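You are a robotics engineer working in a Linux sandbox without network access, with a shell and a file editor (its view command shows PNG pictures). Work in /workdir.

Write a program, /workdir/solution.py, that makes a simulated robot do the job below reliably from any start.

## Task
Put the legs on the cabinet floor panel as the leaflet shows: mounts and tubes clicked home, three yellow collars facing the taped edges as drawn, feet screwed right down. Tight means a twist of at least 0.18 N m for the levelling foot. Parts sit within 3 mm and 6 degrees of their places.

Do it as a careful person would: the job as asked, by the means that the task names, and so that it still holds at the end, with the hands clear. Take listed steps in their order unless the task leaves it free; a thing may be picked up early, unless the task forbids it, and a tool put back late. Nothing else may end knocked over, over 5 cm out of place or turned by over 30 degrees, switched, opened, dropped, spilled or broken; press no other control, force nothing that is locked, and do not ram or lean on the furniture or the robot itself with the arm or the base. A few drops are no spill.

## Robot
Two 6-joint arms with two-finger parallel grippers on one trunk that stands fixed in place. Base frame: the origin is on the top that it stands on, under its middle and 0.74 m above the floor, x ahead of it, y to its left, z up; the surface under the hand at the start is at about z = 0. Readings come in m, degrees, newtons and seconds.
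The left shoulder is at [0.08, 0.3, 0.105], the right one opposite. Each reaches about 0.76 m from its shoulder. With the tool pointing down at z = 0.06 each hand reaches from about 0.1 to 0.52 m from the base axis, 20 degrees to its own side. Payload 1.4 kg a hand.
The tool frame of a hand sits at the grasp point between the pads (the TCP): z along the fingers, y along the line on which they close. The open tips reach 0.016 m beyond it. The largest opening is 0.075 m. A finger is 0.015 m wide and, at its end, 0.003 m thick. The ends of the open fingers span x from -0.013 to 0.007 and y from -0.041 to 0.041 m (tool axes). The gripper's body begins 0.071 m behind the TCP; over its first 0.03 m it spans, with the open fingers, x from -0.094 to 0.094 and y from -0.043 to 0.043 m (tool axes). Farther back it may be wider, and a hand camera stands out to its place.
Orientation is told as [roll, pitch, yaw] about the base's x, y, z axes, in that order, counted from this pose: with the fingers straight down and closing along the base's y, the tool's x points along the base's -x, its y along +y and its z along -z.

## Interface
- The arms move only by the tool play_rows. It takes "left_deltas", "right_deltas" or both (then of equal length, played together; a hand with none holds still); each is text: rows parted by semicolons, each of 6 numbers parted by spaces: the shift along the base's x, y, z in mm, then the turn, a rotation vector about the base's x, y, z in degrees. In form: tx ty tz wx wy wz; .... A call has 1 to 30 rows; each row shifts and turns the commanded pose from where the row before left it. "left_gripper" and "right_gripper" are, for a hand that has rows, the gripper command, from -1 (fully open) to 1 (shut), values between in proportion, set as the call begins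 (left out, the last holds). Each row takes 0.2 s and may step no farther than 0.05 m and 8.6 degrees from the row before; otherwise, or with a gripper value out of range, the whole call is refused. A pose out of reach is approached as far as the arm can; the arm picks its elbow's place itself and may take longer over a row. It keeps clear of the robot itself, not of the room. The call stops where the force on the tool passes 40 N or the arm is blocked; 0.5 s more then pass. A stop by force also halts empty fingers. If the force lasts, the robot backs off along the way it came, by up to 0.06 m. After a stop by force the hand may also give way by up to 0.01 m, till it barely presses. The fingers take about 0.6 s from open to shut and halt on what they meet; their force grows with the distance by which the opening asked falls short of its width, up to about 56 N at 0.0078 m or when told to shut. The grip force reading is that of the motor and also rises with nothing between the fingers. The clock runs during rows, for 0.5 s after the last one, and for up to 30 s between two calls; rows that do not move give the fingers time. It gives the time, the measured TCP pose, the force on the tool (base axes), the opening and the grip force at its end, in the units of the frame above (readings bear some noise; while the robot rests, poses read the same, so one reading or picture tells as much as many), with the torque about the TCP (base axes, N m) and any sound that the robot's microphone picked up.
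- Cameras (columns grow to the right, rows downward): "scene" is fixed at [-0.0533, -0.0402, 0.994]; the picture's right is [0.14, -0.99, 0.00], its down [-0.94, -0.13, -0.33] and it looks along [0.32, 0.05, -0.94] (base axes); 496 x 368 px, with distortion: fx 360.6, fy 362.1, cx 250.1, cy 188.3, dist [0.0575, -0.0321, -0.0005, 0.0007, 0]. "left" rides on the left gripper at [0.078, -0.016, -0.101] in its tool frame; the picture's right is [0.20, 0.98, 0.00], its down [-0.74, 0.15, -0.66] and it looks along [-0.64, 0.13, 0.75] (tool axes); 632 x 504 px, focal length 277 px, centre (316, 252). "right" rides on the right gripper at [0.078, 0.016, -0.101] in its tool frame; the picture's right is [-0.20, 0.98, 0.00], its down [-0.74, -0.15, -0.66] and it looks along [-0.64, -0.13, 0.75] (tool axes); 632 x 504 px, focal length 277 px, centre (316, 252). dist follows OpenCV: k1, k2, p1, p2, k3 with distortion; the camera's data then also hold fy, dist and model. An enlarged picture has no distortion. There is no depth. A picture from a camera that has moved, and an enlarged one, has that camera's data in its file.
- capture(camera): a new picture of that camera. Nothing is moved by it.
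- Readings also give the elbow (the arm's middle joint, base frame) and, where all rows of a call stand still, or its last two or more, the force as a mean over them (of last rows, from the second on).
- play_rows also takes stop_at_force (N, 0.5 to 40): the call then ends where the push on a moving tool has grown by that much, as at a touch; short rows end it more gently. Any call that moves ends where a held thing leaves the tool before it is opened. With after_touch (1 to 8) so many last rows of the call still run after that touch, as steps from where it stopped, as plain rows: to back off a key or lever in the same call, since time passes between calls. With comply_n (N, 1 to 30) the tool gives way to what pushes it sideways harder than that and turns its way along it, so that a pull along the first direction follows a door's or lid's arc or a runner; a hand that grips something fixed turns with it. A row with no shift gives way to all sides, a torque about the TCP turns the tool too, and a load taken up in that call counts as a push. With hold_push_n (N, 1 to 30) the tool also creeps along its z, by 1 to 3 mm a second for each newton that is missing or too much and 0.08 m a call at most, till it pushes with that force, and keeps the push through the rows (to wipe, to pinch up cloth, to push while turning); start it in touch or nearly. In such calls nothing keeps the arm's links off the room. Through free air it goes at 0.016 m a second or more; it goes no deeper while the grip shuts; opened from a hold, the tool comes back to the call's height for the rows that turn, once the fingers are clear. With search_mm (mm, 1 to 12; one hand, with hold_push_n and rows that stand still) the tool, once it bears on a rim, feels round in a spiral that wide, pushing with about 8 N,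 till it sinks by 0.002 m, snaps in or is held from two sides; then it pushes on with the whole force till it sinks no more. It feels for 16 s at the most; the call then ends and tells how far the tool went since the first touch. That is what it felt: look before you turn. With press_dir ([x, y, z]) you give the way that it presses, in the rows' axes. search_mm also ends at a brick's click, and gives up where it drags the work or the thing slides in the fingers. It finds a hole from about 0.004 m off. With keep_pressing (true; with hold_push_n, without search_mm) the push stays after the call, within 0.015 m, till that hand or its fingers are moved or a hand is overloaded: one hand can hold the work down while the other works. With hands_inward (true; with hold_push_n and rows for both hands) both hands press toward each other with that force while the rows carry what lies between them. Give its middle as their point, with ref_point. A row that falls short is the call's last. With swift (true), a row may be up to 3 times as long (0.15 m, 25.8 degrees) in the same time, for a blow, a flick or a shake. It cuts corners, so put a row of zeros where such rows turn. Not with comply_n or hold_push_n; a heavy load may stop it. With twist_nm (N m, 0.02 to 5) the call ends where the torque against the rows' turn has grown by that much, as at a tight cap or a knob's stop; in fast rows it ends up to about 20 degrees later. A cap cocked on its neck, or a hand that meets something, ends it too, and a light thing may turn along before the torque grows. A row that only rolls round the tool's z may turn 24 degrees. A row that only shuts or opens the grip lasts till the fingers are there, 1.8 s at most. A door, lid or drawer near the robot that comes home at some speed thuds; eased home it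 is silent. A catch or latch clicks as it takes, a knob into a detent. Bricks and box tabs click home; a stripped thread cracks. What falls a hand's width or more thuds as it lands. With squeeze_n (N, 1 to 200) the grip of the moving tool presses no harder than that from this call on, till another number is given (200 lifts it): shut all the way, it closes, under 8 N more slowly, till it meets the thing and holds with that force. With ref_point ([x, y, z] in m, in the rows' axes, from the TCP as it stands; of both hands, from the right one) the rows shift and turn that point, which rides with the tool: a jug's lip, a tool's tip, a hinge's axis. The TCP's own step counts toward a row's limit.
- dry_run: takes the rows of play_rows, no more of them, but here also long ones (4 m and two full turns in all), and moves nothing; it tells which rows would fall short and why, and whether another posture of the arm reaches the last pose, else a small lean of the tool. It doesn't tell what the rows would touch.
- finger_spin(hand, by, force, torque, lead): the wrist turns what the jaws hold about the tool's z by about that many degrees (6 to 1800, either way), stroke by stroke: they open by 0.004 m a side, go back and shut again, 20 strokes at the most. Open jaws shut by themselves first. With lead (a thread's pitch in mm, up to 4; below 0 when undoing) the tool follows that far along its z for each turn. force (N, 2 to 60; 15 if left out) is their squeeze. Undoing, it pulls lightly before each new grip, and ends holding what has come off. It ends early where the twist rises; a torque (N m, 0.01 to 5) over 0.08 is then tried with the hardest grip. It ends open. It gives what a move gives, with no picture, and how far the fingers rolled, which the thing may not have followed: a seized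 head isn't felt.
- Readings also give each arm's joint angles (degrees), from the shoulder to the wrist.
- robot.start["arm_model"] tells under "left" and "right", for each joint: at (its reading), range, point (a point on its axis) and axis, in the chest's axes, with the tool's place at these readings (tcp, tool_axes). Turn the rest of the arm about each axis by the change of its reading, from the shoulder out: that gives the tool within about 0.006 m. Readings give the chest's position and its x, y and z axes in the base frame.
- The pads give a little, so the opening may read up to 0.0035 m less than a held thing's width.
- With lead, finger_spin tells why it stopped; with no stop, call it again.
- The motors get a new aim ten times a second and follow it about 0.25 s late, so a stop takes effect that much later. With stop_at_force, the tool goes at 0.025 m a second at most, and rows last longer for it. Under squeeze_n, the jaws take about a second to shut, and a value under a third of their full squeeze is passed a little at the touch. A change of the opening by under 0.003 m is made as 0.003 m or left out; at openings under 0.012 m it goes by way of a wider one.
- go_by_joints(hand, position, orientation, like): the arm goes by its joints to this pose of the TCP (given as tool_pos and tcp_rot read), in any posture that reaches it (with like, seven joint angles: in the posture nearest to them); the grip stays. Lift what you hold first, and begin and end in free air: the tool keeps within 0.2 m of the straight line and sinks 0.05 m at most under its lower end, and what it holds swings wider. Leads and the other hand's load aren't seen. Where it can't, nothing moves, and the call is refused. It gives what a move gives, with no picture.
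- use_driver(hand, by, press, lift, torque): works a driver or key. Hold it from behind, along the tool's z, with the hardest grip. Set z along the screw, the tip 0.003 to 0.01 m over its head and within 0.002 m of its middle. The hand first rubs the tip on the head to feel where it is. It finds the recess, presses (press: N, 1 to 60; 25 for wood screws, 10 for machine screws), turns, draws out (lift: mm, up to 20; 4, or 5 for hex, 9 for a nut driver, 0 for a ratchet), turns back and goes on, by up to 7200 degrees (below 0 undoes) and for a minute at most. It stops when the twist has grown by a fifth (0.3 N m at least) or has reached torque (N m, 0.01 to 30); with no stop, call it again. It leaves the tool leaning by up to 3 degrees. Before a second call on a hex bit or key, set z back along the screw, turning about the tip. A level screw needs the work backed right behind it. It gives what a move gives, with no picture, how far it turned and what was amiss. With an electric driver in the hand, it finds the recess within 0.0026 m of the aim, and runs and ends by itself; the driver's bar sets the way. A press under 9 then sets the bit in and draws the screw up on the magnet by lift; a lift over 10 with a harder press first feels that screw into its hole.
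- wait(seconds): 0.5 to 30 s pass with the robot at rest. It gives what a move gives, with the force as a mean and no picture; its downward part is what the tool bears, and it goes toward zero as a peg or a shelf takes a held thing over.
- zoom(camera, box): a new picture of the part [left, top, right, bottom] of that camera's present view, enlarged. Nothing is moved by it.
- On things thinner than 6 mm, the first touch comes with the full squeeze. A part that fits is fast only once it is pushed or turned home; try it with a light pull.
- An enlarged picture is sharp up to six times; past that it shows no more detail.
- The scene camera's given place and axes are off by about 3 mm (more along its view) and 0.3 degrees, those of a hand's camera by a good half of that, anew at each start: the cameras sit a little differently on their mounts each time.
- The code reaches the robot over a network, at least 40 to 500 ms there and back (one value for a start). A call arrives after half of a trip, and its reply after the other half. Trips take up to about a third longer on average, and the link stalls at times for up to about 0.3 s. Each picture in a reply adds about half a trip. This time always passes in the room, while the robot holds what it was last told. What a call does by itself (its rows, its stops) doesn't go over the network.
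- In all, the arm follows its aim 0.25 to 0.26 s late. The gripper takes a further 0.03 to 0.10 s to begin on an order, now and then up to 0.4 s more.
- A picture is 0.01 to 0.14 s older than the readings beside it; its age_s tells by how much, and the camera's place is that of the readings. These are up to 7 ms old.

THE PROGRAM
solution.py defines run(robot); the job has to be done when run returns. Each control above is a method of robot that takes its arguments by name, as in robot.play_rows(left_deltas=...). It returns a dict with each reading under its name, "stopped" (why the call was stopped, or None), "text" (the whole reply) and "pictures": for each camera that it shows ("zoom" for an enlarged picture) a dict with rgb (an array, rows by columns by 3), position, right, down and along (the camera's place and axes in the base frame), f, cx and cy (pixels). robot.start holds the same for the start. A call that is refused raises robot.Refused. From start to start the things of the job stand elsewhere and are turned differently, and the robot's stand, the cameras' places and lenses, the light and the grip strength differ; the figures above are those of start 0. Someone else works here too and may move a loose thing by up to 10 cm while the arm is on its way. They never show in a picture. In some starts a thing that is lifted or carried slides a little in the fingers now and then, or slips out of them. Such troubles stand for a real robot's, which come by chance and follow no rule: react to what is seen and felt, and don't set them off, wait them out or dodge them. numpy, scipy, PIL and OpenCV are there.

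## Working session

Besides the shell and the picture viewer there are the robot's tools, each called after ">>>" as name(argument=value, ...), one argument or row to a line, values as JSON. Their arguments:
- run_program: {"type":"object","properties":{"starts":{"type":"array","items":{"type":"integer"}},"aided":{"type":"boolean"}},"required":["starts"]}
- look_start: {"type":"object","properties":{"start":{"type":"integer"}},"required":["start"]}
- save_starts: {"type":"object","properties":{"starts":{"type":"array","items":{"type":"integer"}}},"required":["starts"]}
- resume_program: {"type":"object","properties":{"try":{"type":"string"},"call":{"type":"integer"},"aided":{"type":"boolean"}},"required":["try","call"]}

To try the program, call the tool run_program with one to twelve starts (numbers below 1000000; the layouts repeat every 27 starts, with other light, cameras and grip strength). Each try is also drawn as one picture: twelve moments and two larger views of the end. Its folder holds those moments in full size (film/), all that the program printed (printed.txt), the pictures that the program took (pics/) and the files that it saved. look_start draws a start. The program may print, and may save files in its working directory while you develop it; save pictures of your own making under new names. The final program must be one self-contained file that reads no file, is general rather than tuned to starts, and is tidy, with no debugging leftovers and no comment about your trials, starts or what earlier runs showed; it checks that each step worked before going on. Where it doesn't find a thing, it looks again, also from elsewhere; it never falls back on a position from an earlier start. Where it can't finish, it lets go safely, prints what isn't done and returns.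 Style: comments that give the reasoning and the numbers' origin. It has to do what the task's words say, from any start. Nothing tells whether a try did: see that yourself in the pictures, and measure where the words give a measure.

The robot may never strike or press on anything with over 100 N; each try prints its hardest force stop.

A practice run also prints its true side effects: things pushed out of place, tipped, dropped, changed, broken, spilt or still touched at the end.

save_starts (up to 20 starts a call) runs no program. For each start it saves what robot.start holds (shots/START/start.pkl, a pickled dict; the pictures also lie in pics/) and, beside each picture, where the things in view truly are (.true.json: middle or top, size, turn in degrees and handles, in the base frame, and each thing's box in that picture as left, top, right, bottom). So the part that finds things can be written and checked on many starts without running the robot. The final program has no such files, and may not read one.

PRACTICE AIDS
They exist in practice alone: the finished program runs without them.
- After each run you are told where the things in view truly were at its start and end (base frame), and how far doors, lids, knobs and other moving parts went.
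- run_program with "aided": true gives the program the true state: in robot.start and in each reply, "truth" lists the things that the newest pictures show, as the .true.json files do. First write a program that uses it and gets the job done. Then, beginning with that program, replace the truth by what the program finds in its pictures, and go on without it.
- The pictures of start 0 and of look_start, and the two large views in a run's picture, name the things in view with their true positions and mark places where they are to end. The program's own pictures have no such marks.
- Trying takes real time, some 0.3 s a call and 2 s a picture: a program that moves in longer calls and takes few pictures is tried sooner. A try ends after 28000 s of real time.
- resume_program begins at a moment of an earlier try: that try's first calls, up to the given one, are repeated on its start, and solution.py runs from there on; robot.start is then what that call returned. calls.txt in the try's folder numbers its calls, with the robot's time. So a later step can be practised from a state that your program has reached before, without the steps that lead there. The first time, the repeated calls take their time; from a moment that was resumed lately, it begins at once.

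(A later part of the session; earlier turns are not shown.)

```bash
cd /workdir && cat dev/i_job.py | head -420
```

```text
TALLEST = 0.11    # a tube, with a little to spare
# Looks at the panel's holes: m back and aside from its middle, height, turn and lean. They
# spread as widely as the work on the panel does, so that the fitted errors hold there.
CALIBRATION_LOOKS = [(0.06, 0, 0.2, 0, 16), (0.08, 0.06, 0.17, -35, 10), (0.02, 0.09, 0.19, -55, 25), (0, 0, 0.22, 0, 25),
                     (0.03, -0.09, 0.19, 55, 25), (0.08, -0.06, 0.17, 35, 10), (0.12, 0, 0.15, 0, 0), (0.05, 0, 0.15, 0, 30)]
# Looks round the table: the TCP's azimuth (outward) and distance from the arm's stand, and the
# tool's turn. The second set is for when something is still missing.
SURVEY_LOOKS = [[(-60, 0.28, 0), (-30, 0.25, 75), (-10, 0.24, 0)],
                [(-45, 0.24, -70), (-35, 0.4, 0), (-5, 0.38, 0), (5, 0.25, 95), (5, 0.25, -90)]]
# Aims (mm, along and across the camera's view) for a part that is to drop in. The view is
# least sure along itself, and the chamfers take up a good millimetre.
AIMS = [(0, 0), (1.5, 0), (-1.5, 0), (0, 0), (0, 1.5), (0, -1.5), (3, 0), (-3, 0), (0, 0), (2, 2), (-2, -2), (2, -2), (-2, 2)]
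PITCH, THREAD = 0.003, 0.009    # the foot's thread is right-handed and three turns long
FREE_TURN = 1048    # degrees that a foot runs freely; it begins to bind at 1066 and stops at 1080
# 3 N sideways at a leg's top lever its mount out of the catch; under this push (N) it takes over 8.
STEADYING = 14
MOST_STEPS, MOST_TROUBLES, MOST_PLANS = 90, 12, 12    # the job takes about 30 steps
SWINGS = (20, 30, 40, 50, 60, 70)    # degrees to either side that a stroke on a foot may take


class Job:
    def __init__(self, robot):
        self.link = Link(robot)
        self.arms = [Arm(self.link, side, robot.start) for side in ("left", "right")]
        self.whole_scene, self.scene_fix = View(robot.start["pictures"]["scene"]), Pose()
        self.bench = Bench(flat_pose(0.32, 0.09, PANEL_TOP))
        self.bench.clutter += TALLEST
        self.turned = [0.0] * 4    # the degrees by which each foot has been screwed in
        self.tight, self.aligned = set(), set()    # legs whose foot is tight, whose collar was seen to be right
        self.prepared, self.last_leg = False, 0
        self.doubts = set()

    # Getting about

    def travel(self, arm, goal, gap=None):
        """Go up, across and down to a pose; the fingers take the gap on the way across."""
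        points, lowest = hand_points(arm, max(arm.gap, gap or 0)), 0.17    # an empty hand passes over everything
        if arm.part:
            points, lowest = np.vstack([points, arm.hold(np.vstack(SHAPES[arm.part.kind])[::3])]), min(arm.pose.p[2], goal.p[2])
        route = self.bench.route(arm, goal, points, self.bench.posts(arm.part), lowest)
        if route is None:
            raise Trouble("there is no clear way")
        rise, across, fall = route
        arm.follow(rise)
        arm.follow(across, gap)
        if fall:
            arm.settle(arm.kin.true_pose(across[-1]), 0.004)
            arm.follow(fall)

    def park(self, arm):
        """Up and to its own side, but not beyond the mat, where other things stand."""
        pose = tool_pose((0.27, 0.33 * arm.outward, 0.23), 8 * arm.outward, 22)
        if norm(arm.pose.p - pose.p) > 0.04:
            self.travel(arm, pose)

    def take_turn(self, arm):
        for other in self.arms:
            if other is not arm:
                self.park(other)

    def gets_to(self, arm, pose, rise):
        """Make room for an arm and ask the robot whether it can take a stance; if not, plans leave that out."""
        self.take_turn(arm)
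        if arm.would_reach(pose, rise):
            return True
        self.bench.setbacks.append((arm.side, pose, np.inf))
        return False

    # Looking

    def scene(self, points):
        view = View(self.link.enlarged("scene", self.whole_scene, points, 0.17), self.scene_fix)
        view.hidden = cover(view, [solid for arm in self.arms for solid in arm.links()], 3)
        return view

    def look(self, arm, points=None):
        view = arm.look(points)
        view.hidden |= cover(view, [solid for other in self.arms if other is not arm for solid in other.links()], 3)
        return view

    def find_panel(self):
        """The panel as the scene camera first shows it fixes the frame that all else is measured in."""
        for reach in (0.21, 0.3, 0.4):
            guess = self.bench.panel
            panel = panel_in(self.scene(guess(reach / 0.133 * PANEL_SHAPE)), guess)
            if panel is not None:
                view = self.scene(panel(PANEL_SHAPE))
                panel = vote_for_panel(view, panel, 0.02, np.arange(-3, 3.1, 0.5))
                match = panel and match_holes(view, panel, 0.02)
                if match:
                    self.bench.panel, self.scene_fix = panel, match[0] * view.given.inv()
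                    return
        raise Trouble("the panel isn't to be seen")

    def find_panel_again(self):
        """Look for the panel, with all that is fitted to it, up to 0.12 m from where it was."""
        panel, pieces = self.bench.panel, self.bench.pieces()
        view = self.scene(panel(2 * PANEL_SHAPE))
        steps = np.arange(-0.12, 0.121, 0.006)
        twists = np.array([[x, y, 0, 0, 0, turn] for x in steps for y in steps for turn in np.radians(range(-30, 31, 3))])
        outlines = visible_outlines(view, pieces, panel, np.zeros_like(view.hidden))
        score = np.concatenate([sweep_outline(outlines, panel, some, 0.005) for some in np.array_split(twists, 20)])
        for start in (panel, panel.nudged(twists[score.argmax()])):
            freedom = freedom_about(start, start, (2, 2, 0.01), (0.01, 0.01, 1))
            pose, share, _ = fit_outline([view], pieces, start, freedom, (), (0, 1, 5), 0.0006)
            log('   panel again', pose.p * 1000, round(pose.yaw, 1), round(share, 2))
            if share > 0.55:
                self.bench.panel = flat_pose(*pose.p[:2], PANEL_TOP, pose.yaw)
                return

    def calibrate(self, arm):
        """Learn an arm's errors from pictures of the panel's holes; returns those pictures."""
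        panel, taken, shots = self.bench.panel, [], []
        azimuth = arm.azimuth(panel.p)
        farther = 0.6 * max(norm((panel.p - arm.kin.base)[:2]) - 0.42, 0)

        def add_shot(view, q, direction, reach):
            view.pose = arm.kin.correction(q, direction) * view.given * arm.kin.camera_seat()
            match = match_holes(view, panel, reach)
            if match:
                shots.append((q, direction, view.given, *match))

        for back, aside, height, turn, lean in CALIBRATION_LOOKS:
            point = panel.p + about_z(azimuth) @ [-back - farther, aside, height - PANEL_TOP]
            arm.follow(arm.between(arm.posture(), arm.within_reach(tool_pose(point, azimuth + turn, lean))))
            taken.append((self.look(arm), arm.q, arm.direction))
            add_shot(*taken[-1], 0.06)
            if len(shots) == 1:
                arm.kin.calibrate(shots)
                arm.note(arm.reply)
        # With the errors roughly known, the holes are found in the pictures that failed at first.
        for _ in range(2):
            if shots:
                misfits = arm.kin.calibrate(shots)
            shots.clear()
            for shot in taken:
                add_shot(*shot, 0.03)
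        if len(shots) < 4:
            raise Trouble(f"the {arm.side} camera doesn't make out the holes")
        arm.note(arm.reply)
        log('cal', arm.side, misfits, arm.kin.errors[22:25] * 1000)
        save('shots' + arm.side, None, shots=[(q, d, g.p, g.R, s.p, s.R, w) for q, d, g, s, w in shots])
        return [view for view, _, _ in taken]

    def survey(self, views=()):
        """Find the loose parts and map what else is on the table."""
        bench, views = self.bench, list(views)
        wanted = [kind for kind in HANDLING for _ in bench.open_legs(kind)]
        halves = {arm: bench.panel(prism(rectangle(-260, 280, -40 * arm.outward, 420 * arm.outward), 0, 50)) for arm in self.arms}
        for looks in SURVEY_LOOKS:
            for arm in self.arms:
                self.take_turn(arm)
                views.append(self.scene(halves[arm]))
                for azimuth, distance, turn in looks:
                    point = arm.kin.base * [1, 1, 0] + about_z(azimuth * arm.outward) @ [distance, 0, 0.19]
                    self.travel(arm, tool_pose(point, (azimuth + turn) * arm.outward, 0), FULL_GAP)
                    views.append(self.look(arm))
                    if (azimuth, distance, turn) == looks[0]:    # the arm now hides other things
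                        views.append(self.scene(halves[arm]))
            fitted = solids_of(bench.fitted_parts())
            bench.loose = find_parts(views, wanted, bench.panel, fitted)
            log('survey', len(bench.loose), len(wanted), [(p.kind[0], *np.round(p.pose.p * 1000).astype(int).tolist()) for p in bench.loose])
            if len(bench.loose) == len(wanted):
                break
        save_all('survey', views)
        bench.clutter = clutter_heights(views, solids_of(bench.loose) + [bench.panel(PANEL_SHAPE)])

    def sight_panel(self, arm, leg):
        """The panel's pose as this hand sees it near a leg, and the picture.

        What is left of the arm's errors goes into this pose, and so cancels in the next short move."""
        bench, view = self.bench, self.look(arm)
        others = solids_of(bench.loose)
        for spread in (2.0, 5.0):
            freedom = freedom_about(bench.panel, bench.seat("mount", leg), (spread, spread, 1), (0.15, 0.15, 0.4 * spread))
            pose, share, length = fit_outline([view], bench.pieces(), bench.panel, freedom, others, (0, 1, 5), 0.0003)
            log('   panel', round(share, 2), round(length, 2), 1000 * (pose(LEG_PLACES[leg]) - bench.panel(LEG_PLACES[leg])), round(pose.yaw - bench.panel.yaw, 2))
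            save('panel', view, fits=[(solids, pose) for _, solids in bench.pieces()])
            if share > 0.5 and length > 0.15:
                bench.panel = flat_pose(*pose.p[:2], PANEL_TOP, pose.yaw)
                return pose, view
        raise Trouble("the panel isn't where it was")

    def sight_held(self, arm):
        """Measure how the part lies in the fingers; it may have slid."""
        part = arm.part
        view = self.look(arm, np.vstack(part.solids()))
        # Against a background of its own colour a part has no edge.
        alike = solids_of(other for other in self.bench.fitted_parts() + self.bench.loose
                          if other is not part and COLOURS[other.kind] == COLOURS[part.kind])
        fits = []
        for spread in (1.5, 4.5):
            freedom = freedom_about(part.pose, arm.pose, (spread, 1.2, spread), (0.7, 1.7 * spread, 0))
            freedom[5] = np.r_[0, 0, 0, part.pose.R[:, 2] * np.radians(3)]
            fits.append(fit_outline([view], part.pieces(), part.pose, freedom, alike, (0, 1, 2, 4)))
            if fits[-1][1] > 0.75:
                break
        pose, share, length = max(fits, key=lambda fit: fit[1])
        log('   held', round(share, 2), round(length, 2), 1000 * (pose.p - part.pose.p) @ arm.pose.R, np.degrees(part.pose.twist_to(pose)[3:]) @ arm.pose.R, 'y', round(1000 * (arm.pose.inv() * pose)([0, 0, HANDLING[part.kind].grasp])[1], 2))
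        save('held', view, fits=[(SHAPES[part.kind], pose)])
        if share < 0.4:
            raise Trouble(f"the {part.kind} can't be made out in the fingers")
        if share > 0.8:    # the part's axis marks the middle between the pads
            beside = (arm.pose.inv() * pose)([0, 0, HANDLING[part.kind].grasp])[1]
            arm.kin.jaws = arm.kin.jaws.shifted([0, 0.5 * np.clip(beside, -0.003, 0.003), 0])
            arm.note(arm.reply)
        part.pose, arm.hold = pose, arm.pose.inv() * pose

    def sight_loose(self, arm, part):
        """Measure a part from close by, and see that the others are still in their places."""
        bench, view = self.bench, self.look(arm)
        everything = bench.loose + bench.fitted_parts()
        others = solids_of(other for other in everything if other is not part)
        freedom = freedom_about(part.pose, part.pose, (3.5, 3.5, 1.5), (0.3, 0.3, 5))
        pose, share, length = fit_outline([view], part.pieces(), part.pose, freedom, others, (0, 1, 5), 0.0002)
        log('   loose', round(share, 2), round(length, 2), 1000 * (pose.p - part.pose.p), round(pose.yaw - part.pose.yaw, 1))
        save('loose', view, fits=[(SHAPES[part.kind], pose)])
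        if share < 0.45 or length < 0.05 or is_gone(view, Part(part.kind, pose), others):
            raise Trouble(f"a {part.kind} isn't where it was")
        part.pose = pose
        for picture in (view, self.scene(np.array([other.pose.p for other in everything] + list(bench.panel(PANEL_SHAPE))))):
            for other in bench.loose:
                if other is not part and is_gone(picture, other, solids_of(rest for rest in everything if rest is not other)):
                    save('gone', picture, fits=[(SHAPES[other.kind], other.pose)])
                    raise Trouble(f"a {other.kind} isn't where it was")

    # Handling

    def pick(self, arm, part, grasp):
        handling = HANDLING[part.kind]
        self.travel(arm, (part.pose * grasp).raised(HOVER), handling.opening)
        for _ in range(3):
            arm.settle((part.pose * grasp).raised(HOVER), 0.003)
            before = part.pose
            self.sight_loose(arm, part)
            if norm(part.pose.p - before.p) < 0.006:
                break
        target = part.pose * grasp
        self.bench.setbacks.append((arm.side, target, 20.0))    # unless it works
        arm.settle(target.raised(HOVER - 0.008), 0.0015)
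        arm.line(target, 0.008)
        arm.settle(target, 0.0012, 3)
        # The fingers centre it between them.
        hold = arm.pose.inv() * part.pose
        arm.grip(0)
        log('   grip', arm.gap, arm.force, 1000 * arm.pose.twist_to(target)[:3])
        if abs(arm.gap - handling.width) > 0.004:
            raise Trouble(f"the fingers missed a {part.kind}")
        self.bench.setbacks.pop()
        arm.part, arm.hold = part, hold.shifted([0, -hold(grasp.p)[1], 0])

    def let_go(self, arm):
        opening, arm.part = HANDLING[arm.part.kind].opening, None
        arm.grip(opening)

    def set_down(self, arm, pose):
        """Stand the held part on the table or the panel."""
        part = arm.part
        self.travel(arm, (pose * arm.hold.inv()).raised(0.025))
        self.sight_held(arm)
        arm.settle((pose * arm.hold.inv()).raised(0.004), 0.0015)
        arm.sink(0.008)
        self.let_go(arm)
        part.pose = flat_pose(*part.pose.p[:2], pose.p[2], part.pose.yaw)

    def insert(self, arm, leg, goal):
        """Lower the held part into its place until it bears; returns how high (m) it stands above home."""
        part, place = arm.part, self.bench.panel.inv() * goal
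        entry = HANDLING[part.kind].entry
        self.travel(arm, (goal * arm.hold.inv()).raised(entry + 0.02))
        for attempt, aim in enumerate(AIMS):
            if aim == (0, 0):
                arm.settle((goal * arm.hold.inv()).raised(entry + 0.012), 0.002)
                self.sight_held(arm)
                goal = self.sight_panel(arm, leg)[0] * place
            aside = about_z(heading(arm.pose.R[:, 1]) - 90) @ np.r_[aim, 0] / 1000
            arm.settle((goal * arm.hold.inv()).shifted(aside).raised(entry + 0.003), 0.0008, 5)
            log('   aim', aim, 1000 * (part.pose.p - goal.p))
            # A thread would jerk a held foot sideways as it takes, so a foot is let go 0.007 m above it.
            lowest = arm.pose.p[2] - (part.pose.p[2] - goal.p[2]) + THREAD + 0.008
            sunk = arm.sink(entry + 0.003, lowest if part.kind == "foot" else 0.0)
            height = part.pose.p[2] - goal.p[2]
            log('   sunk', round(1000 * sunk), 1000 * (part.pose.p - goal.p), arm.force)
            if height < entry - max(0.0045, 0.25 * entry):
                return height
            arm.shift(sunk)
        raise Trouble(f"a {part.kind} doesn't go in")

    def fit(self, arm, leg, goal):
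        """Bring the held part home; a foot is only set on its thread."""
        part, bench = arm.part, self.bench
        place, self.last_leg = bench.panel.inv() * goal, leg
        height = self.insert(arm, leg, goal)
        clicks = max(self.link.clicks, self.clicks_due()) + 1
        # From here on it stays where it is, whatever happens.
        arm.part = None
        bench.loose.remove(part)
        bench.fitted[leg][part.kind] = place.raised(THREAD if part.kind == "foot" else 0)
        self.turned[leg] = 0.0
        if part.kind in ("mount", "tube"):
            arm.press(part.pose.p, lambda: self.link.clicks >= clicks)
        elif part.kind == "collar" and height > 0.002:
            arm.press(part.pose.p, lambda: arm.force[2] > 8)
        log('   home', round(1000 * ((arm.pose * arm.hold).p - goal.p)[2], 1), arm.force, self.link.clicks)
        arm.grip(HANDLING[part.kind].opening)

    def clicks_due(self):
        return sum(kind in parts for parts in self.bench.fitted for kind in ("mount", "tube"))

    def stance_at(self, kind, leg, swings=(0,)):
        """The best arm and grasp for a fitted part, and which of the swings (degrees both ways) it allows."""
        bench, pose = self.bench, self.bench.upright(kind, leg)
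        # Where pressing is the whole purpose, the strongest stance is wanted.
        push = 40 if kind in ("mount", "tube") else HANDLING[kind].push
        for _ in range(MOST_PLANS):
            costs = bench.stances(self.arms, kind, pose, 0.025, bench.posts(but_leg=leg), HANDLING[kind].turns, push)
            # A short swing means many grips, and each is a chance to nudge the leg.
            costs = np.array([np.max([np.roll(costs, turn // 10, axis=2) for turn in range(-swing, swing + 1, 10)], axis=0)
                              + 150 / max(swing, 10) for swing in swings])
            if np.isinf(costs.min()):
                break
            s, a, b, k = np.unravel_index(costs.argmin(), costs.shape)
            log('   stance', self.arms[a].side, LEANS[b], 10 * k, swings[s], round(costs.min(), 1))
            if all(self.gets_to(self.arms[a], pose * grasp_on(kind, 10 * k + turn, LEANS[b]), 0.01) for turn in {-swings[s], swings[s]}):
                return self.arms[a], grasp_on(kind, 10 * k, LEANS[b]), swings[s]
        raise Trouble(f"a {kind} is out of reach")

    def sight_fitted(self, arm, kind, leg):
        """Measure a fitted part's height and turn. Returns the motion that takes things from their
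        places on the bench to where this hand sees them, and how much of the part's outline agreed."""
        bench = self.bench
        panel, view = self.sight_panel(arm, leg)
        part = Part(kind, panel * bench.fitted[leg][kind])
        others = solids_of(Part(name, panel * pose) for other, parts in enumerate(bench.fitted) for name, pose in parts.items()
                           if name == "foot" != kind or (COLOURS[name] == COLOURS[kind] and (name, other) != (kind, leg)))
        if kind == "collar":
            others.append((panel * bench.fitted[leg]["tube"])(TUBE_NECK))
        fits = []
        for turn in (0, 35, -35, 70, -70, 105, -105, 140, -140, 180) if kind == "collar" else (0,):
            start = part.pose * flat_pose(0, 0, 0, turn)
            freedom = freedom_about(start, start, (0.5, 0.5, 3), (0.6, 0.6, 7))
            fits.append(fit_outline([view], part.pieces(), start, freedom, others, (2, 5), 0.0002))
            if fits[0][1] > 0.7:
                break
        pose, share, length = max(fits, key=lambda fit: fit[1])
        log('   fitted', kind, leg, round(share, 2), round(length, 2), 1000 * ((panel.inv() * pose).p - (bench.panel.inv() * bench.seat(kind, leg)).p), round((panel.inv() * pose).yaw, 1))
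        save('fitted', view, fits=[(SHAPES[kind], pose)])
        if share > 0.55:
            bench.fitted[leg][kind] = panel.inv() * pose
        return panel * bench.panel.inv(), share

    def reach_round(self, kind, leg, swings=(0,)):
        """Bring open fingers down round a fitted part; returns the arm, the grasp and the swing."""
        arm, grasp, swing = self.stance_at(kind, leg, swings)
        if kind == "tube":    # above a collar
            grasp = grasp.raised(0.01)
        self.last_leg = leg
        self.aligned.discard(leg)
        self.travel(arm, (self.bench.upright(kind, leg) * grasp).raised(0.028), HANDLING[kind].opening)
        seen, share = self.sight_fitted(arm, kind, leg)
        if share < 0.2:
            raise Trouble(f"a fitted {kind} isn't in its place")
        target = seen * self.bench.upright(kind, leg) * grasp
        arm.settle(target.raised(0.024), 0.0015)
        arm.line(target, 0.008)
        return arm, grasp, swing

    def take_hold(self, arm, kind, leg, grasp, squeeze=200):
        """Shut the fingers on a fitted part without pushing it sideways; returns a point on its axis.

        The picture is taken in the very posture of the grip, where the arm's errors cancel best."""
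        pose = self.sight_fitted(arm, kind, leg)[0] * self.bench.upright(kind, leg) * grasp
        for _ in range(6):
            if abs((pose.p - arm.pose.p) @ pose.R[:, 1]) < 0.0005 and arm.miss(pose) < 0.0025:
                break
            arm.settle(pose, 0.0005, 1)
        log('   aimed', _, 1000 * (arm.pose.p - pose.p) @ pose.R)
        arm.grip(0, squeeze)
        log('   hold', 1000 * (arm.pose.p - pose.p) @ pose.R, arm.gap, arm.force)
        if abs(arm.gap - HANDLING[kind].width) > 0.004:
            raise Trouble(f"the fingers missed a fitted {kind}")
        return pose.p

    def grip_foot(self, arm, leg, grasp, turn):
        """Turn the open fingers round a foot by some degrees from a grasp, grip it there and steady the leg."""
        grasp = flat_pose(0, 0, 0, turn) * grasp
        start = self.bench.upright("foot", leg) * grasp
        arm.orbit(arm.pose.p, wrap(start.yaw - arm.pose.yaw), arm.pose.p[2] - start.p[2])
        # With 22 N the pads slid down at a twist of 0.85 N m.
        axis = self.take_hold(arm, "foot", leg, grasp, 35)
        arm.bear(axis, STEADYING)
        return axis

    def turn_foot(self, arm, leg, axis, degrees, **options):
        """Screw a gripped foot in (or out, below 0); False if twist_nm ended it."""
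        bench, yaw = self.bench, arm.pose.yaw
        free = arm.orbit(axis, -degrees, PITCH * degrees / 360, **options)
        turned = wrap(yaw - arm.pose.yaw - degrees) + degrees
        self.turned[leg] = max(self.turned[leg] + turned, 0.0)
        height = bench.height("foot", leg)
        bench.fitted[leg]["foot"] = bench.fitted[leg]["foot"].raised(np.clip(height - PITCH * turned / 360, 0, THREAD) - height)
        log('      turn', round(turned, 1), round(self.turned[leg]), free, arm.force, arm.torque, 1000 * (arm.pose.p - axis), self.link.clicks)
        return free

    def release_foot(self, arm):
        """Open as the push is taken off: sooner the hand would drop, later the leg would stand unsteadied."""
        arm.bear(arm.pose.p, 0.0, HANDLING["foot"].opening)

    def stroke(self, arm, leg, axis, room):
        """Turn a gripped foot by up to room degrees; True once it is tight.

        A stop by twist takes the steadying push off with a jerk, so the turns are counted and the
        last of them made in small steps. The stop only guards against a wrong count."""
        start, left = self.turned[leg], FREE_TURN - self.turned[leg]
        if not -55 < left <= 0 and not self.turn_foot(arm, leg, axis, min(left + 5, room) if left > 0 else room, twist_nm=0.24):
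            room, start, self.turned[leg] = room - (self.turned[leg] - start), FREE_TURN + 5, FREE_TURN + 5
            arm.bear(axis, STEADYING)
        # The wrist adds 0.17 N m for each degree that the foot doesn't follow. Binding takes 0.3 N m.
```

```bash
cd /workdir && sed -n 420,700p dev/i_job.py; cat dev/x_dev.py
```

```text
        # The wrist adds 0.17 N m for each degree that the foot doesn't follow. Binding takes 0.3 N m.
        for _ in range(50):
            if not -55 < FREE_TURN - self.turned[leg] <= 0 or self.turned[leg] - start > room + 3:
                break
            self.turn_foot(arm, leg, axis, 1.3)
            if arm.torque[2] > 0.42:
                return True
        return False

    def screw(self, leg):
        """Screw a foot down by strokes round its axis, and tighten it."""
        arm, grasp, swing = self.reach_round("foot", leg, SWINGS)
        for _ in range(900 // swing):    # five turns
            tight = self.stroke(arm, leg, self.grip_foot(arm, leg, grasp, swing), 2 * swing)
            self.release_foot(arm)
            if self.link.clicks < self.clicks_due():
                return
            if tight:
                self.sight_fitted(arm, "foot", leg)
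                if self.bench.height("foot", leg) < 0.0025:
                    self.tight.add(leg)
                    return
                break
        self.unscrew(leg)
        raise Trouble("a foot didn't go right down")

    def unscrew(self, leg):
        """Screw a foot out and stand it on the table."""
        bench = self.bench
        arm, grasp, swing = self.reach_round("foot", leg, SWINGS)
        self.tight.discard(leg)
        if self.turned[leg] < 30:    # it won't turn back from the very start of its thread
            self.turn_foot(arm, leg, self.grip_foot(arm, leg, grasp, swing), 2 * swing, twist_nm=0.24)
            self.release_foot(arm)
        # Half a turn more than it went in makes sure that the thread is free.
        for _ in range(int((self.turned[leg] + 180) / (2 * swing)) + 1):
            self.turn_foot(arm, leg, self.grip_foot(arm, leg, grasp, -swing), -2 * swing, twist_nm=0.9)
            self.release_foot(arm)
        # Drawn out while it turns, it doesn't drag the leg along.
        axis = self.grip_foot(arm, leg, grasp, -swing)
        foot = Part("foot", arm.pose * (flat_pose(0, 0, 0, -swing) * grasp).inv())
        arm.bear(axis, 0.0)
        arm.hold = arm.pose.inv() * foot.pose
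        arm.orbit(axis, 2 * swing, -0.024)
        arm.part, foot.pose = foot, arm.pose * arm.hold
        del bench.fitted[leg]["foot"]
        bench.loose.append(foot)
        self.put_back(arm)

    def press_leg(self, leg):
        """Press a leg home again. Through a foot the catch doesn't take, so that comes off first."""
        fitted = self.bench.fitted[leg]
        if "foot" in fitted:
            self.unscrew(leg)
        kind = "tube" if "tube" in fitted else "mount"
        arm, grasp, _ = self.reach_round(kind, leg)
        arm.press(self.take_hold(arm, kind, leg, grasp), lambda: self.link.clicks >= self.clicks_due())
        arm.grip(HANDLING[kind].opening)
        for name in fitted:
            fitted[name] = fitted[name].raised(-self.bench.height(name, leg))

    def secure(self):
        """Press legs until as many catches have been heard to take as there are."""
        for leg in sorted(range(4), key=lambda leg: (leg != self.last_leg, "foot" in self.bench.fitted[leg])):
            if self.link.clicks < self.clicks_due() and self.bench.fitted[leg]:
                self.press_leg(leg)
        if self.link.clicks < self.clicks_due():
            self.doubts.add("a mount or tube wasn't heard to click home")
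        self.link.clicks = self.clicks_due()

    def collar_error(self, leg):
        """Look at a collar from up to three sides; the degrees by which it is turned from its place."""
        bench, errors = self.bench, []
        seat = bench.seat("collar", leg)
        arm = min(self.arms, key=lambda arm: norm(seat.p - arm.kin.base))
        self.take_turn(arm)
        for turn in (-40, 0, 40):
            azimuth = arm.azimuth(seat.p) + turn * arm.outward
            self.travel(arm, tool_pose(seat.p * [1, 1, 0] + about_z(azimuth) @ [-0.03, 0, 0.18], azimuth, 20), FULL_GAP)
            if self.sight_fitted(arm, "collar", leg)[1] > 0.55:
                errors.append(wrap(bench.fitted[leg]["collar"].yaw - COLLAR_YAWS[leg]))
                if abs(errors[0]) < 2:
                    break
        if not errors:
            raise Trouble("a fitted collar can't be made out")
        return np.median(errors)

    def align(self, leg):
        """See that a collar is down and faces its edge, and set it right if it doesn't.

        Of the 6 degrees allowed, 2 go to the measurement; less still before the foot is in the way."""
        bench, error = self.bench, self.collar_error(leg)
        log('   collar', leg, round(error, 1), round(1000 * bench.height("collar", leg), 1))
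        if abs(error) < (4.5 if "foot" in bench.fitted[leg] else 3) and bench.height("collar", leg) < 0.0028:
            self.aligned.add(leg)
            return
        if "foot" in bench.fitted[leg]:
            self.unscrew(leg)
        bench.fitted[leg]["collar"] = flat_pose(*bench.fitted[leg]["collar"].p, COLLAR_YAWS[leg] + error)
        arm, grasp, _ = self.reach_round("collar", leg)
        axis = self.take_hold(arm, "collar", leg, grasp, 20)
        arm.press(axis, lambda: arm.force[2] > 5)
        error = (error + wrap(bench.fitted[leg]["collar"].yaw - COLLAR_YAWS[leg])) / 2
        arm.orbit(axis, -np.clip(error, -30, 30))
        arm.grip(HANDLING["collar"].opening)
        bench.fitted[leg]["collar"] = (bench.panel.inv() * bench.seat("collar", leg)
                                       * flat_pose(0, 0, 0, error - np.clip(error, -30, 30)))

    # The job

    def carry(self, kind):
        """Fit a part of a kind, or else bring one to where it can be fitted from."""
        for _ in range(MOST_PLANS):
            move = self.bench.next_move(self.arms, kind)
            if move is None or (self.gets_to(move.arm, move.part.pose * move.grasp, HOVER)
                                and self.gets_to(move.arm, move.goal * move.grasp, HANDLING[kind].entry + 0.012)):
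                break
        if move is None:
            raise Trouble(f"there is no {kind} within reach")
        log('MOVE', kind, move.leg, move.arm.side, round(move.cost, 1), 1000 * move.part.pose.p, 'lean', round(np.degrees(np.arccos(-move.grasp.R[2, 2]))), 't', move.arm.reply['time'], 'plans', _)
        self.pick(move.arm, move.part, move.grasp)
        if move.leg is None:
            self.set_down(move.arm, move.goal)
        else:
            self.fit(move.arm, move.leg, move.goal)

    def wanting(self):
        """What is still to be done, in the leaflet's order: (what is wrong, the remedy, its arguments)."""
        bench = self.bench
        jobs = [("a catch is open", self.secure, ())] if self.link.clicks < self.clicks_due() else []
        for kind in HANDLING:
            if kind == "foot":
                jobs += [("a foot isn't tight", self.screw, (leg,)) for leg in range(4)
                         if "foot" in bench.fitted[leg] and leg not in self.tight]
                jobs += [("a collar isn't checked", self.align, (leg,)) for leg in COLLAR_YAWS
                         if "collar" in bench.fitted[leg] and leg not in self.aligned]
            jobs += [(f"a {kind} isn't fitted", self.carry, (kind,)) for _ in bench.open_legs(kind)]
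        return jobs

    def put_back(self, arm):
        """Stand the held part wherever that is easiest."""
        part, bench = arm.part, self.bench
        points, posts = hand_points(arm, HANDLING[part.kind].opening), bench.posts(part)
        poses = [flat_pose(*place, yaw) for place in bench.resting_places(part) if place[2] < 0.02 for yaw in range(0, 360, 15)]
        costs = [bench.stance_cost(arm, pose * arm.hold.inv(), 0.025, points, posts) for pose in poses]
        self.set_down(arm, poses[int(np.argmin(costs))])

    def free_hands(self):
        for arm in self.arms:
            arm.bear(arm.pose.p, 0.0)
            if arm.part and arm.gap < HANDLING[arm.part.kind].width - 0.012:
                arm.part = None
            if not arm.part:
                arm.grip(arm.opening)
            self.park(arm)

    def recover(self):
        """Free the hands and look the table over again."""
        self.free_hands()
        self.find_panel_again()
        for arm in self.arms:
            if arm.part:
                self.put_back(arm)
        self.survey()

    def prepare(self):
        """Find the panel, learn the arms' errors from it, and find the parts."""
        for arm in self.arms:
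            if arm.pose.p[2] < 0.15:    # the hands start low among the parts
                arm.line(tool_pose(arm.pose.p + [-0.03, 0, 0.06], 0, 15))
            arm.kin.errors = arm.kin.ERROR_MEAN.copy()
            arm.note(arm.reply)
            self.park(arm)
        self.find_panel()
        views, panel = [], self.bench.panel
        for arm in self.arms:
            views += self.calibrate(arm)
            self.park(arm)
        self.find_panel_again()
        if norm(self.bench.panel.p - panel.p) > 0.004:
            raise Trouble("the panel was moved")
        self.bench.panel = panel
        self.survey(views)
        self.prepared = True

    def work(self):
        """Take the next wanting step until none is left; after a trouble, look again first."""
        shaken, troubles = False, 0
        for _ in range(MOST_STEPS):
            checkpoint(self)
            try:
                if not self.prepared:
                    self.prepare()
                elif shaken:
                    self.recover()
                shaken = False
                if not self.wanting():
                    return
                _, remedy, arguments = self.wanting()[0]
                remedy(*arguments)
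            except Trouble as trouble:
                print(f"Looking again: {trouble}.")
                log('TROUBLE', trouble)
                shaken, troubles = True, troubles + 1
                if troubles > MOST_TROUBLES:
                    return

    def finish(self):
        """Put down what is held, take the hands clear and tell how the job stands."""
        for arm in self.arms:
            steps = [lambda: arm.part and self.put_back(arm)] * 2 + [lambda: arm.part and arm.sink(0.25)]
            for step in steps + [lambda: self.let_go(arm) if arm.part else arm.grip(arm.opening), lambda: self.park(arm)]:
                with contextlib.suppress(Trouble):
                    step()
        faults = sorted(self.doubts | {fault for fault, _, _ in self.wanting()})
        print(f"Not done: {'; '.join(faults)}." if faults else "Done: four legs are clicked home, with their collars and tight feet.")


def run(robot):
    job = Job(robot)
    job.work()
    job.finish()


import pickle,time,traceback,copy
LOG=open('log.txt','w')
np.set_printoptions(precision=2,suppress=True,linewidth=250)
def log(*a): print(*[round(float(x),4) if isinstance(x,np.floating) else x for x in a],file=LOG,flush=True)
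SAVED=[]; CALLS=[0]; POINTS=[]; RESUME=None
def save(name,view,fits=(),**k):
    name=f'{CALLS[0]}{name}'
    if view is None: SAVED.append(dict(name=name,**k)); return
    SAVED.append(dict(name=name,jpg=cv2.imencode('.png',view.rgb)[1],hid=cv2.imencode('.png',view.hidden)[1],f=view.f,cx=view.centre[0],cy=view.centre[1],p=view.pose.p,R=view.pose.R,gp=view.given.p,gR=view.given.R,fits=[(s,P.p,P.R) for s,P in fits],**k))
def save_all(name,views):
    for i,v in enumerate(views): save(f'{name}{i}',v)
def plain(x):
    if isinstance(x,(Pose,Part,Bench,Kinematics,Arm,View,Job,Link)): return ('@',type(x).__name__,{k:plain(v) for k,v in vars(x).items() if k not in('robot','link','failed_grasps','reply','shades','masks')})
    if isinstance(x,list): return [plain(v) for v in x]
    if isinstance(x,tuple): return tuple(plain(v) for v in x)
    if isinstance(x,dict): return {k:plain(v) for k,v in x.items()}
    return copy.copy(x)
def unplain(x):
    if isinstance(x,tuple) and len(x)==3 and isinstance(x[0],str) and x[0]=='@':
        o=object.__new__(globals()[x[1]]); vars(o).update({k:unplain(v) for k,v in x[2].items()}); return o
    if isinstance(x,list): return [unplain(v) for v in x]
    if isinstance(x,tuple): return tuple(unplain(v) for v in x)
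    if isinstance(x,dict): return {k:unplain(v) for k,v in x.items()}
    return x
def checkpoint(job):
    log('@',CALLS[0],'cpu',round(time.process_time()),'real',round(time.time()-T0)); s=plain(job); s[2]['whole_scene'][2]['rgb']=None
    for a in s[2]['arms']: a[2]['lens'][2]['rgb']=None; a[2]['lens'][2]['hidden']=None
    s[2]['bench'][2]['clutter']=s[2]['bench'][2]['clutter'].astype(np.float16)
    POINTS.append((CALLS[0],s,job.link.clicks)); pickle.dump(POINTS,open('points.pkl','wb'))
class Counting:
    def __init__(s,r): s.r=r; s.start=r.start; s.Refused=r.Refused
    def __getattr__(s,n):
        def f(**k):
            r=getattr(s.r,n)(**k); CALLS[0]+=1
            for key in r:
                if key=='stopped' and r[key] or not(key.startswith(('left_','right_','chest')) or key in('taken','stopped','text','time','stops so far','pictures','truth','arm_model') or 'joints allow' in key or 'times; it' in key or 'stopped in row' in key or 'in reach' in key): log('   !',CALLS[0],key[:150],':',str(r[key])[:200])
            return r
        return f
T0=time.time(); plain_run=run
def run(robot):
    robot=Counting(robot)
    try:
        if RESUME is None: return plain_run(robot)
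        n,s,clicks=[p for p in pickle.load(open(f'/workdir/runs/{RESUME[0]}/points.pkl','rb')) if p[0]==RESUME[1]][-1]
        job=unplain(s); job.link=Link(robot); job.link.clicks=clicks; vars(job.bench).setdefault('setbacks',[]); [vars(job).setdefault(*kv) for kv in dict(prepared=True,aligned=set(),doubts=set(),turned=[0.]*4,last_leg=0).items()]; CALLS[0]=n
        for a in job.arms: a.link=job.link; vars(a.kin).setdefault('jaws',Pose()); a.wound=0.; vars(a).setdefault('opening',.075); a.note(robot.wait(seconds=.5))
        resumed(job)
    except Exception: log(traceback.format_exc())
    finally: pickle.dump(SAVED,open('views.pkl','wb')); log('end',CALLS[0],'cpu',round(time.process_time()),'real',round(time.time()-T0))
def resumed(job): job.work(); job.finish()
```

```bash
cd /workdir && cat dev/h_plan.py dev/e_parts.py
```

```text
# How each kind is held and where it goes. Lengths in m, from the part's origin or the table.
#   grasp: the TCP's height on the part; the fingertips, 0.016 beyond it, then clear what is below.
#   opening: about 0.01 a side more than its width.   width: what the fingers read on it.
#   period: its symmetry (degrees).   seat: its height when home.
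#   entry: how far above home it meets the rim that it goes into.
#   push: the force (N) that the arm should be good for there; catches take 17 to 28 N.
Handling = collections.namedtuple("Handling", "grasp opening width period seat entry push")
HANDLING = {
    "mount": Handling(0.035, 0.062, 0.0422, 90, 0.009, 0.009, 32),
    "tube": Handling(0.092, 0.054, 0.0343, 10, 0.022, 0.022, 32),
    "collar": Handling(0.0195, 0.062, 0.0415, 360, 0.084, 0.042, 8),
    "foot": Handling(0.036, 0.072, 0.0525, 10, 0.1, 0.026, 16),
}
# As the leaflet draws it: the two collars at the FRONT tape face it, the far one at the END tape faces that.
COLLAR_YAWS = {0: 90.0, 2: 0.0, 3: 0.0}
LEANS, TURNS = (-35, -28, -21, -14, -7, 0, 8, 15, 20, 25, 30, 35, 42, 50), range(0, 360, 10)    # of a grasp, in degrees
HOVER = 0.04      # from this far above its grasp the open fingers clear any part's top
# (x, y, radius, top) of the arms' shoulders, the camera's pole and its foot.
ROBOT_POSTS = [(0.06, 0.3, 0.035, 0.12), (0.06, -0.3, 0.035, 0.12), (0, 0, 0.025, 1.0), (0, 0, 0.048, 0.06)]

Move = collections.namedtuple("Move", "cost arm part grasp goal leg")


def filled(box):
    """Points at most 15 mm apart throughout a solid with two rings of four corners."""
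    corners = box[[0, 1, 3, 2, 4, 5, 7, 6]].reshape(2, 2, 2, 3)
    for axis in range(3):
        low, high = np.take(corners, 0, axis), np.take(corners, 1, axis)
        corners = np.linspace(low, high, int(np.linalg.norm(high - low, axis=-1).max() / 0.015) + 2, axis=axis)
    return corners.reshape(-1, 3)


def hand_points(arm, gap):
    """The fingers, the gripper's body, the wrist and the camera, in the tool's frame."""
    wrist, camera = prism(rectangle(-35, 35, -35, 35), -190, -130), prism(rectangle(-19, 19, -19, 19), -34, 4)
    return np.vstack([filled(box) for box in hand_solids(gap) + [wrist, arm.lens_place(camera)]])


def posts_of(part):
    """Upright cylinders (x, y, radius, top) that hold a part."""
    x, y, _ = part.middle()
    base, top = part.pose.p[2], part.pose.p[2] + HEIGHTS[part.kind]
    return {"mount": [(x, y, 0.036, base + 0.013), (x, y, 0.023, top)], "tube": [(x, y, 0.021, top)],
            "collar": [(x, y, 0.03, top)], "foot": [(x, y, 0.027, top)]}[part.kind]


def shortfall(have, want, unit):
    return (max(want - have, 0.0) / unit) ** 2


class Bench:
    """What is known of the table: the panel, the parts on it and off it, and other things."""

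    def __init__(self, panel):
        self.panel = panel
        self.fitted = [{} for _ in LEG_PLACES]    # for each leg, kind: pose in the panel's frame
        self.loose = []
        self.clutter = np.zeros((len(MAP_X), len(MAP_Y)))
        self.edge = 0.4       # the y at which the table ends on the left; the arm's base plate reaches so far
        self.setbacks = []    # (arm's side, tool pose, cost) of stances that didn't work
        self.worked_out = {}  # the costs of stances, kept for the present step

    def seat(self, kind, leg):
        yaw = COLLAR_YAWS[leg] if kind == "collar" else 0.0
        return self.panel * flat_pose(*LEG_PLACES[leg, :2], HANDLING[kind].seat - PANEL_TOP, yaw)

    def height(self, kind, leg):
        """How far (m) a fitted part stands above its place."""
        return self.fitted[leg][kind].p[2] + PANEL_TOP - HANDLING[kind].seat

    def upright(self, kind, leg):
        """A fitted part's pose, taken to be on the leg's axis; only a collar's turn matters."""
        turn = self.fitted[leg][kind].yaw - COLLAR_YAWS[leg] if kind == "collar" else 0.0
        return self.seat(kind, leg) * flat_pose(0, 0, self.height(kind, leg), turn)

    def open_legs(self, kind):
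        return [leg for leg in (COLLAR_YAWS if kind == "collar" else range(4)) if kind not in self.fitted[leg]]

    def fitted_parts(self, but_leg=None):
        return [Part(kind, self.panel * pose) for leg, parts in enumerate(self.fitted) if leg != but_leg
                for kind, pose in parts.items()]

    def pieces(self):
        """The panel with all that is fitted to it, as pieces in its own frame, from the back to the front."""
        solids = {"black": [], "yellow": []}
        for leg, parts in enumerate(self.fitted):
            if not parts:
                solids["black"] += [prism(circle(1000 * HOLE_RADIUS, *1000 * hole[:2]), 0, 0) for hole in HOLES[4 * leg:4 * leg + 4]]
            for kind, pose in parts.items():    # a mount's pegs are out of sight
                solids[COLOURS[kind]] += [pose(solid) for solid in SHAPES[kind][:2 if kind == "mount" else None]]
        return [("white", [PANEL_FACE])] + [piece for piece in solids.items() if piece[1]]

    def posts(self, but_part=None, but_leg=None):
        parts = [part for part in self.loose if part is not but_part] + self.fitted_parts(but_leg)
        return np.array(ROBOT_POSTS + [post for part in parts for post in posts_of(part)])

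    def clearance(self, points, posts, floor_weight=1.0):
        """How far (m) the points stay from what is known, and how far above what may be there."""
        aside = np.hypot(points[:, 0, None] - posts[:, 0], points[:, 1, None] - posts[:, 1]) - posts[:, 2]
        local = self.panel.inv()(points)
        known = min(np.maximum(aside, points[:, 2, None] - posts[:, 3]).min(), floor_weight * points[:, 2].min(),
                    np.maximum(np.abs(local[:, :2]).max(1) - PANEL_SHAPE.max(), floor_weight * local[:, 2]).min())
        cells = np.clip(np.round((points[:, :2] - [MAP_X[0], MAP_Y[0]]) / CELL).astype(int), 0, np.array(self.clutter.shape) - 1)
        heights = self.clutter[cells[:, 0], cells[:, 1]]
        return known, np.where(heights > 0, points[:, 2] - heights, 1.0).min()

    def side_room(self, arm, q, points):
        """How far (m) an arm and its hand's points stay from what may stand 0.035 m beside the table."""
        tool, _, at = arm.kin.forward(q)
        return self.edge + 0.035 - max(at[2:5, 1].max() + 0.055, tool(points)[:, 1].max())

    def stance_cost(self, arm, pose, rise, points, posts, push=0):
        """How awkward it is to push (N) with the tool at a pose and to work up to rise above it; inf if it can't be."""
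        # The top is tried a little farther out, to leave room for corrections.
        top = pose.raised(rise).shifted(about_z(arm.azimuth(pose.p)) @ [0.008, 0, 0])
        if min(arm.kin.margin(arm.kin.inverse(end)) for end in (top, pose)) < -5:
            return np.inf
        # Heights over the table are known better than distances aside, and a touch there is harmless.
        known, unknown = self.clearance(pose(points), posts, floor_weight=5.0)
        if known < 0.002:
            return np.inf
        low = arm.kin.solve(pose)
        margin = min(arm.kin.margin(low), arm.kin.margin(arm.kin.solve(top)))
        own, room = (arm.own_clearance(low), self.side_room(arm, low, points)) if margin > 2 else (-1.0, -1.0)
        if min(own, room) < 0:
            return np.inf
        # The other arm stands at the mirror image of this one's stand, and the robot keeps the fingers' roots 0.11 m from it.
        other = np.linalg.norm((pose(HAND_BALLS[2:6, :3]) - arm.kin.base * [1, -1, 1])[:, :2], axis=1).min()
        return (shortfall(margin, 10, 6) + shortfall(own, 0.014, 0.005) + shortfall(other, 0.125, 0.02)
                + shortfall(room, 0.03, 0.01) + shortfall(known, 0.013, 0.005) + min(shortfall(unknown, 0.005, 0.01), 8.0)
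                + (shortfall(arm.strength(low, pose.p, push), push, push / 5) if push else 0.0))

    def regret(self, arm, pose):
        """What a stance costs for being like those that didn't work; from 25 on it is ruled out."""
        cost = sum(weight * np.exp(-(norm(pose.twist_to(tried)[3:]) / 0.15) ** 2)
                   for side, tried, weight in self.setbacks if side == arm.side and norm(pose.p - tried.p) < 0.015)
        return cost if cost < 25 else np.inf

    def stances(self, arms, kind, pose, rise, posts, push=0):
        """Costs of holding a part at a pose, by arm, lean and turn on the part."""
        key = (kind, pose.p.tobytes(), pose.R.tobytes(), rise, posts.tobytes(), push)
        if key not in self.worked_out:
            costs = self.worked_out[key] = np.full((len(arms), len(LEANS), len(TURNS)), np.inf)
            for a, arm in enumerate(arms):
                points = hand_points(arm, HANDLING[kind].opening)
                for k, turn in enumerate(TURNS if norm(pose.p - arm.kin.base) < 0.68 else ()):
                    askew = abs(wrap(pose.yaw + turn - arm.azimuth(pose.p)))
                    for b, lean in enumerate(LEANS if askew < 115 else ()):
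                        cost = self.stance_cost(arm, pose * grasp_on(kind, turn, lean), rise, points, posts, push)
                        costs[a, b, k] = cost + (lean / 35) ** 2 + (askew / 80) ** 2
        costs = self.worked_out[key].copy()
        if any(norm((pose.p - tried.p)[:2]) < 0.015 for _, tried, _ in self.setbacks):
            for a, b, k in np.argwhere(np.isfinite(costs)):
                costs[a, b, k] += self.regret(arms[a], pose * grasp_on(kind, TURNS[k], LEANS[b]))
        return costs

    def resting_places(self, part):
        """Where a part could be set down on the way: on the panel between the legs, or on bare mat."""
        places = [self.panel([x, y, 0]) for x in (-0.08, -0.04, 0, 0.04) for y in (-0.08, -0.04, 0, 0.04, 0.08)
                  if min(abs(x), abs(y)) < 0.02]
        places += [self.panel([x, y, -PANEL_TOP]) for x in np.arange(-0.13, 0.1, 0.06) for y in (-0.19, 0.19)]
        places += [self.panel([-0.19, y, -PANEL_TOP]) for y in (-0.1, -0.05, 0, 0.05)] + [part.pose.p]
        ring, posts = np.c_[circle(0.038, count=12), np.full(12, 0.01)], self.posts(part)
        return [place for place in places if min(self.clearance(place + ring, posts, 5.0)) > 0.003]

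    def next_move(self, arms, kind):
        """The best move toward fitting the parts of a kind, or None."""
        handling = HANDLING[kind]
        parts, legs = [part for part in self.loose if part.kind == kind], self.open_legs(kind)
        takes = [self.stances(arms, kind, part.pose, HOVER, self.posts(part)) for part in parts]
        puts = [self.stances(arms, kind, self.seat(kind, leg), handling.entry + 0.012, self.posts(but_leg=leg), handling.push)
                for leg in legs]

        def move(take, put, part, goal, leg):
            cost, (a, b, turn, more) = cheapest(take, put, kind)
            return Move(cost, arms[a], part, grasp_on(kind, turn, LEANS[b]), goal * flat_pose(0, 0, 0, more), leg)

        direct = {(i, j): move(takes[i], puts[j], parts[i], self.seat(kind, leg), leg)
                  for i in range(len(parts)) for j, leg in enumerate(legs)}
        if not direct:
            return None
        # Parts are dealt to legs so that few need a second move, and the easiest goes first.
        count = min(len(parts), len(legs))
        deals = [list(zip(some, order)) for some in itertools.combinations(range(len(parts)), count)
                 for order in itertools.permutations(range(len(legs)), count)]
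        deal = min(deals, key=lambda pairs: sum(min(direct[pair].cost, 9.0) for pair in pairs))
        best = min((direct[pair] for pair in deal), key=lambda found: found.cost)
        if best.cost > 5.0:    # else no two moves would be better
            for i, j in deal:
                for place in self.resting_places(parts[i]):
                    rests = self.stances(arms, kind, Pose(place), HOVER, self.posts(parts[i]))
                    for yaw in range(0, handling.period, 10):
                        rest = np.roll(rests, -yaw // 10, axis=2)
                        first = move(takes[i], rest, parts[i], flat_pose(*place, yaw), None)
                        cost = first.cost + cheapest(rest, puts[j], kind)[0] + 2.0
                        if cost < best.cost:
                            best = first._replace(cost=cost)
                if best.cost < 8.0:
                    break
        return best if np.isfinite(best.cost) else None

    def route(self, arm, goal, points, posts, height):
        """Postures up, across and down to a pose, as near to a height (m) as keeps the arm and the points clear."""
        def column(pose, start):
            postures = [start]
            for above in np.arange(0.02, 0.3 - pose.p[2], 0.02):
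                posture = arm.within_reach(pose.raised(above))
                if posture is None:
                    break
                postures.append(posture)
            return postures

        end = arm.within_reach(goal, 1.0)
        if end is None:
            return None
        up, down, best = column(arm.pose, arm.posture()), column(goal, end), (np.inf, None)
        least_room = min(self.side_room(arm, up[0], points), 0.0) - 0.005
        for level in np.r_[height:0.3:0.02, height - 0.02:0.06:-0.02]:
            rise, fall = (postures[:max(round((level - pose.p[2]) / 0.02), 0) + 1]
                          for postures, pose in ((up, arm.pose), (down, goal)))
            across = arm.between(rise[-1], fall[-1])
            # On the way the arm trails and sags by up to 0.015 m.
            gaps = [self.clearance(arm.kin.true_pose(q)(points), posts) for q in across]
            room = min(self.side_room(arm, q, points) for q in rise + across + fall)
            risk = shortfall(room, 0.025, 0.008) + max(shortfall(known, 0.03, 0.01) + min(shortfall(unknown, 0.02, 0.02), 4)
                                                       for known, unknown in gaps)
            cost = risk + 3 * abs(level - height) + (level < height)
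            if cost < best[0] and min(known for known, _ in gaps) > 0 and room > least_room:
                best = (cost, (rise[1:], across, fall[-2::-1] if len(fall) > 1 else []))
            if risk < 0.05:
                break
        return best[1]


def over_rib(kind, turn):
    """A mount has ribs on its diagonals, up to 0.012 m below its rim."""
    return kind == "mount" and abs(wrap(turn, 90)) > 10


def grasp_on(kind, turn, lean):
    """The tool's pose in the part's frame."""
    return tool_pose((0, 0, HANDLING[kind].grasp + 0.006 * over_rib(kind, turn)), turn, lean)


@functools.lru_cache
def grasp_costs(kind):
    """Costs by lean and turn of the grasp itself: a shallow one over a rib, or fingers near a collar's plate."""
    if kind != "collar":
        return np.array([[2.0 * over_rib(kind, turn) for turn in TURNS] for _ in LEANS])
    costs = np.full((len(LEANS), len(TURNS)), np.inf)
    for (b, lean), (k, turn) in itertools.product(enumerate(LEANS), enumerate(TURNS)):
        # What of the plate stands out beyond the ring must pass before, behind or under the fingers.
        x, y, z = 1000 * grasp_on(kind, turn, lean).inv()(filled(COLLAR_PLATE)).T
        cuts, fronts, backs, _ = FINGER_CUTS.T
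        gap = np.max([np.interp(z, cuts, fronts) - x, x - np.interp(z, cuts, backs), z - cuts[-1]], axis=0)[abs(y) > 21].min(initial=20)
        if abs(wrap(turn, 180)) <= 30 and gap > 4:    # turned farther, a pad would meet the ring's gap
            costs[b, k] = shortfall(gap, 9, 3)
    return costs


def cheapest(take, put, kind):
    """The least cost of one grasp at both ends, and its arm, lean, turn and the part's extra turn."""
    extras, take = range(0, 360, HANDLING[kind].period), take + grasp_costs(kind)
    costs = np.array([take + np.roll(put, -extra // 10, axis=2) for extra in extras])
    e, a, b, k = np.unravel_index(costs.argmin(), costs.shape)
    return costs.min(), (a, b, TURNS[k], extras[e])


# Each part's origin is on its axis, in the face that it stands on; sizes in mm, measured in
# close pictures. A collar's plate looks along its -x.
def rounded_square(half, radius):
    inner = half - radius
    return np.vstack([circle(radius, inner * np.sign(np.cos(np.radians(a + 45))),
                             inner * np.sign(np.sin(np.radians(a + 45))), a, a + 90, 6) for a in (0, 90, 180, 270)])


COLLAR_PLATE = prism(rectangle(-31.1, -27.5, -20, 20), 0, 24)
SHAPES = {
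    "mount": [np.vstack([prism(rounded_square(29, 7), 9.4, 12.5), prism(rounded_square(28.5, 7), 9, 13)]),
              lathe((22.5, 13), (22.5, 34.4), (21.9, 35))]
    + [lathe((2.8, 0), (3.8, 1.5), (3.8, 9), x=1000 * x, y=1000 * y) for x, y, _ in PEG_PLACES],
    "tube": [lathe((17, 0), (18, 1), (18, 103.4), (17.4, 104)), lathe((20.5, 57), (21, 57.5), (21, 61.5), (20.5, 62))],
    "collar": [prism(np.vstack([circle(22.3, 0, 0, a, a + 23.7, 4), circle(18.6, 0, 0, a, a + 23.7, 2)]), 0, 14.7)
               for a in 37.8 + 23.7 * np.arange(12)]
    + [COLLAR_PLATE, prism(rectangle(-27.5, -21.3, -4, 4), 0, 14.7)],
    "foot": [lathe((25.7, 27), (26.7, 28), (26.7, 38.8), (25.7, 41)), lathe((11.3, 0), (13, 2), (13, 27))],
}
TUBE_NECK = lathe((17.5, 77), (17.5, 104))    # what stands out of a collar and hides its far side
HEIGHTS = {"mount": 0.035, "tube": 0.104, "collar": 0.024, "foot": 0.041}
COLOURS = {"mount": "black", "tube": "black", "collar": "yellow", "foot": "black"}
PANEL_SHAPE = prism(rectangle(-133, 133, -132, 132), -18, 0)
PANEL_FACE = np.linspace(PANEL_SHAPE[4:], np.roll(PANEL_SHAPE[4:], 1, 0), 12, endpoint=False).reshape(-1, 3)
# Cuts through a finger at the tool's z: its span in x and its thickness (mm), measured from the other hand's camera.
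FINGER_CUTS = np.array([(-72, -90, 10, 30), (-56, -90, 10, 30), (-30, -42, 9, 12), (16, -6, 6, 3)])


def hand_solids(gap):
    """Fingers and body in the tool's frame."""
    solids = [prism(rectangle(-92, 10, -43, 43), -101, -71)]
    for side in (1, -1):
        rings = [prism(rectangle(x0, x1, side * 500 * gap, side * (500 * gap + thick)), z, z)[:4] for z, x0, x1, thick in FINGER_CUTS]
        solids += [np.vstack(pair) for pair in zip(rings, rings[1:])]
    return solids
```

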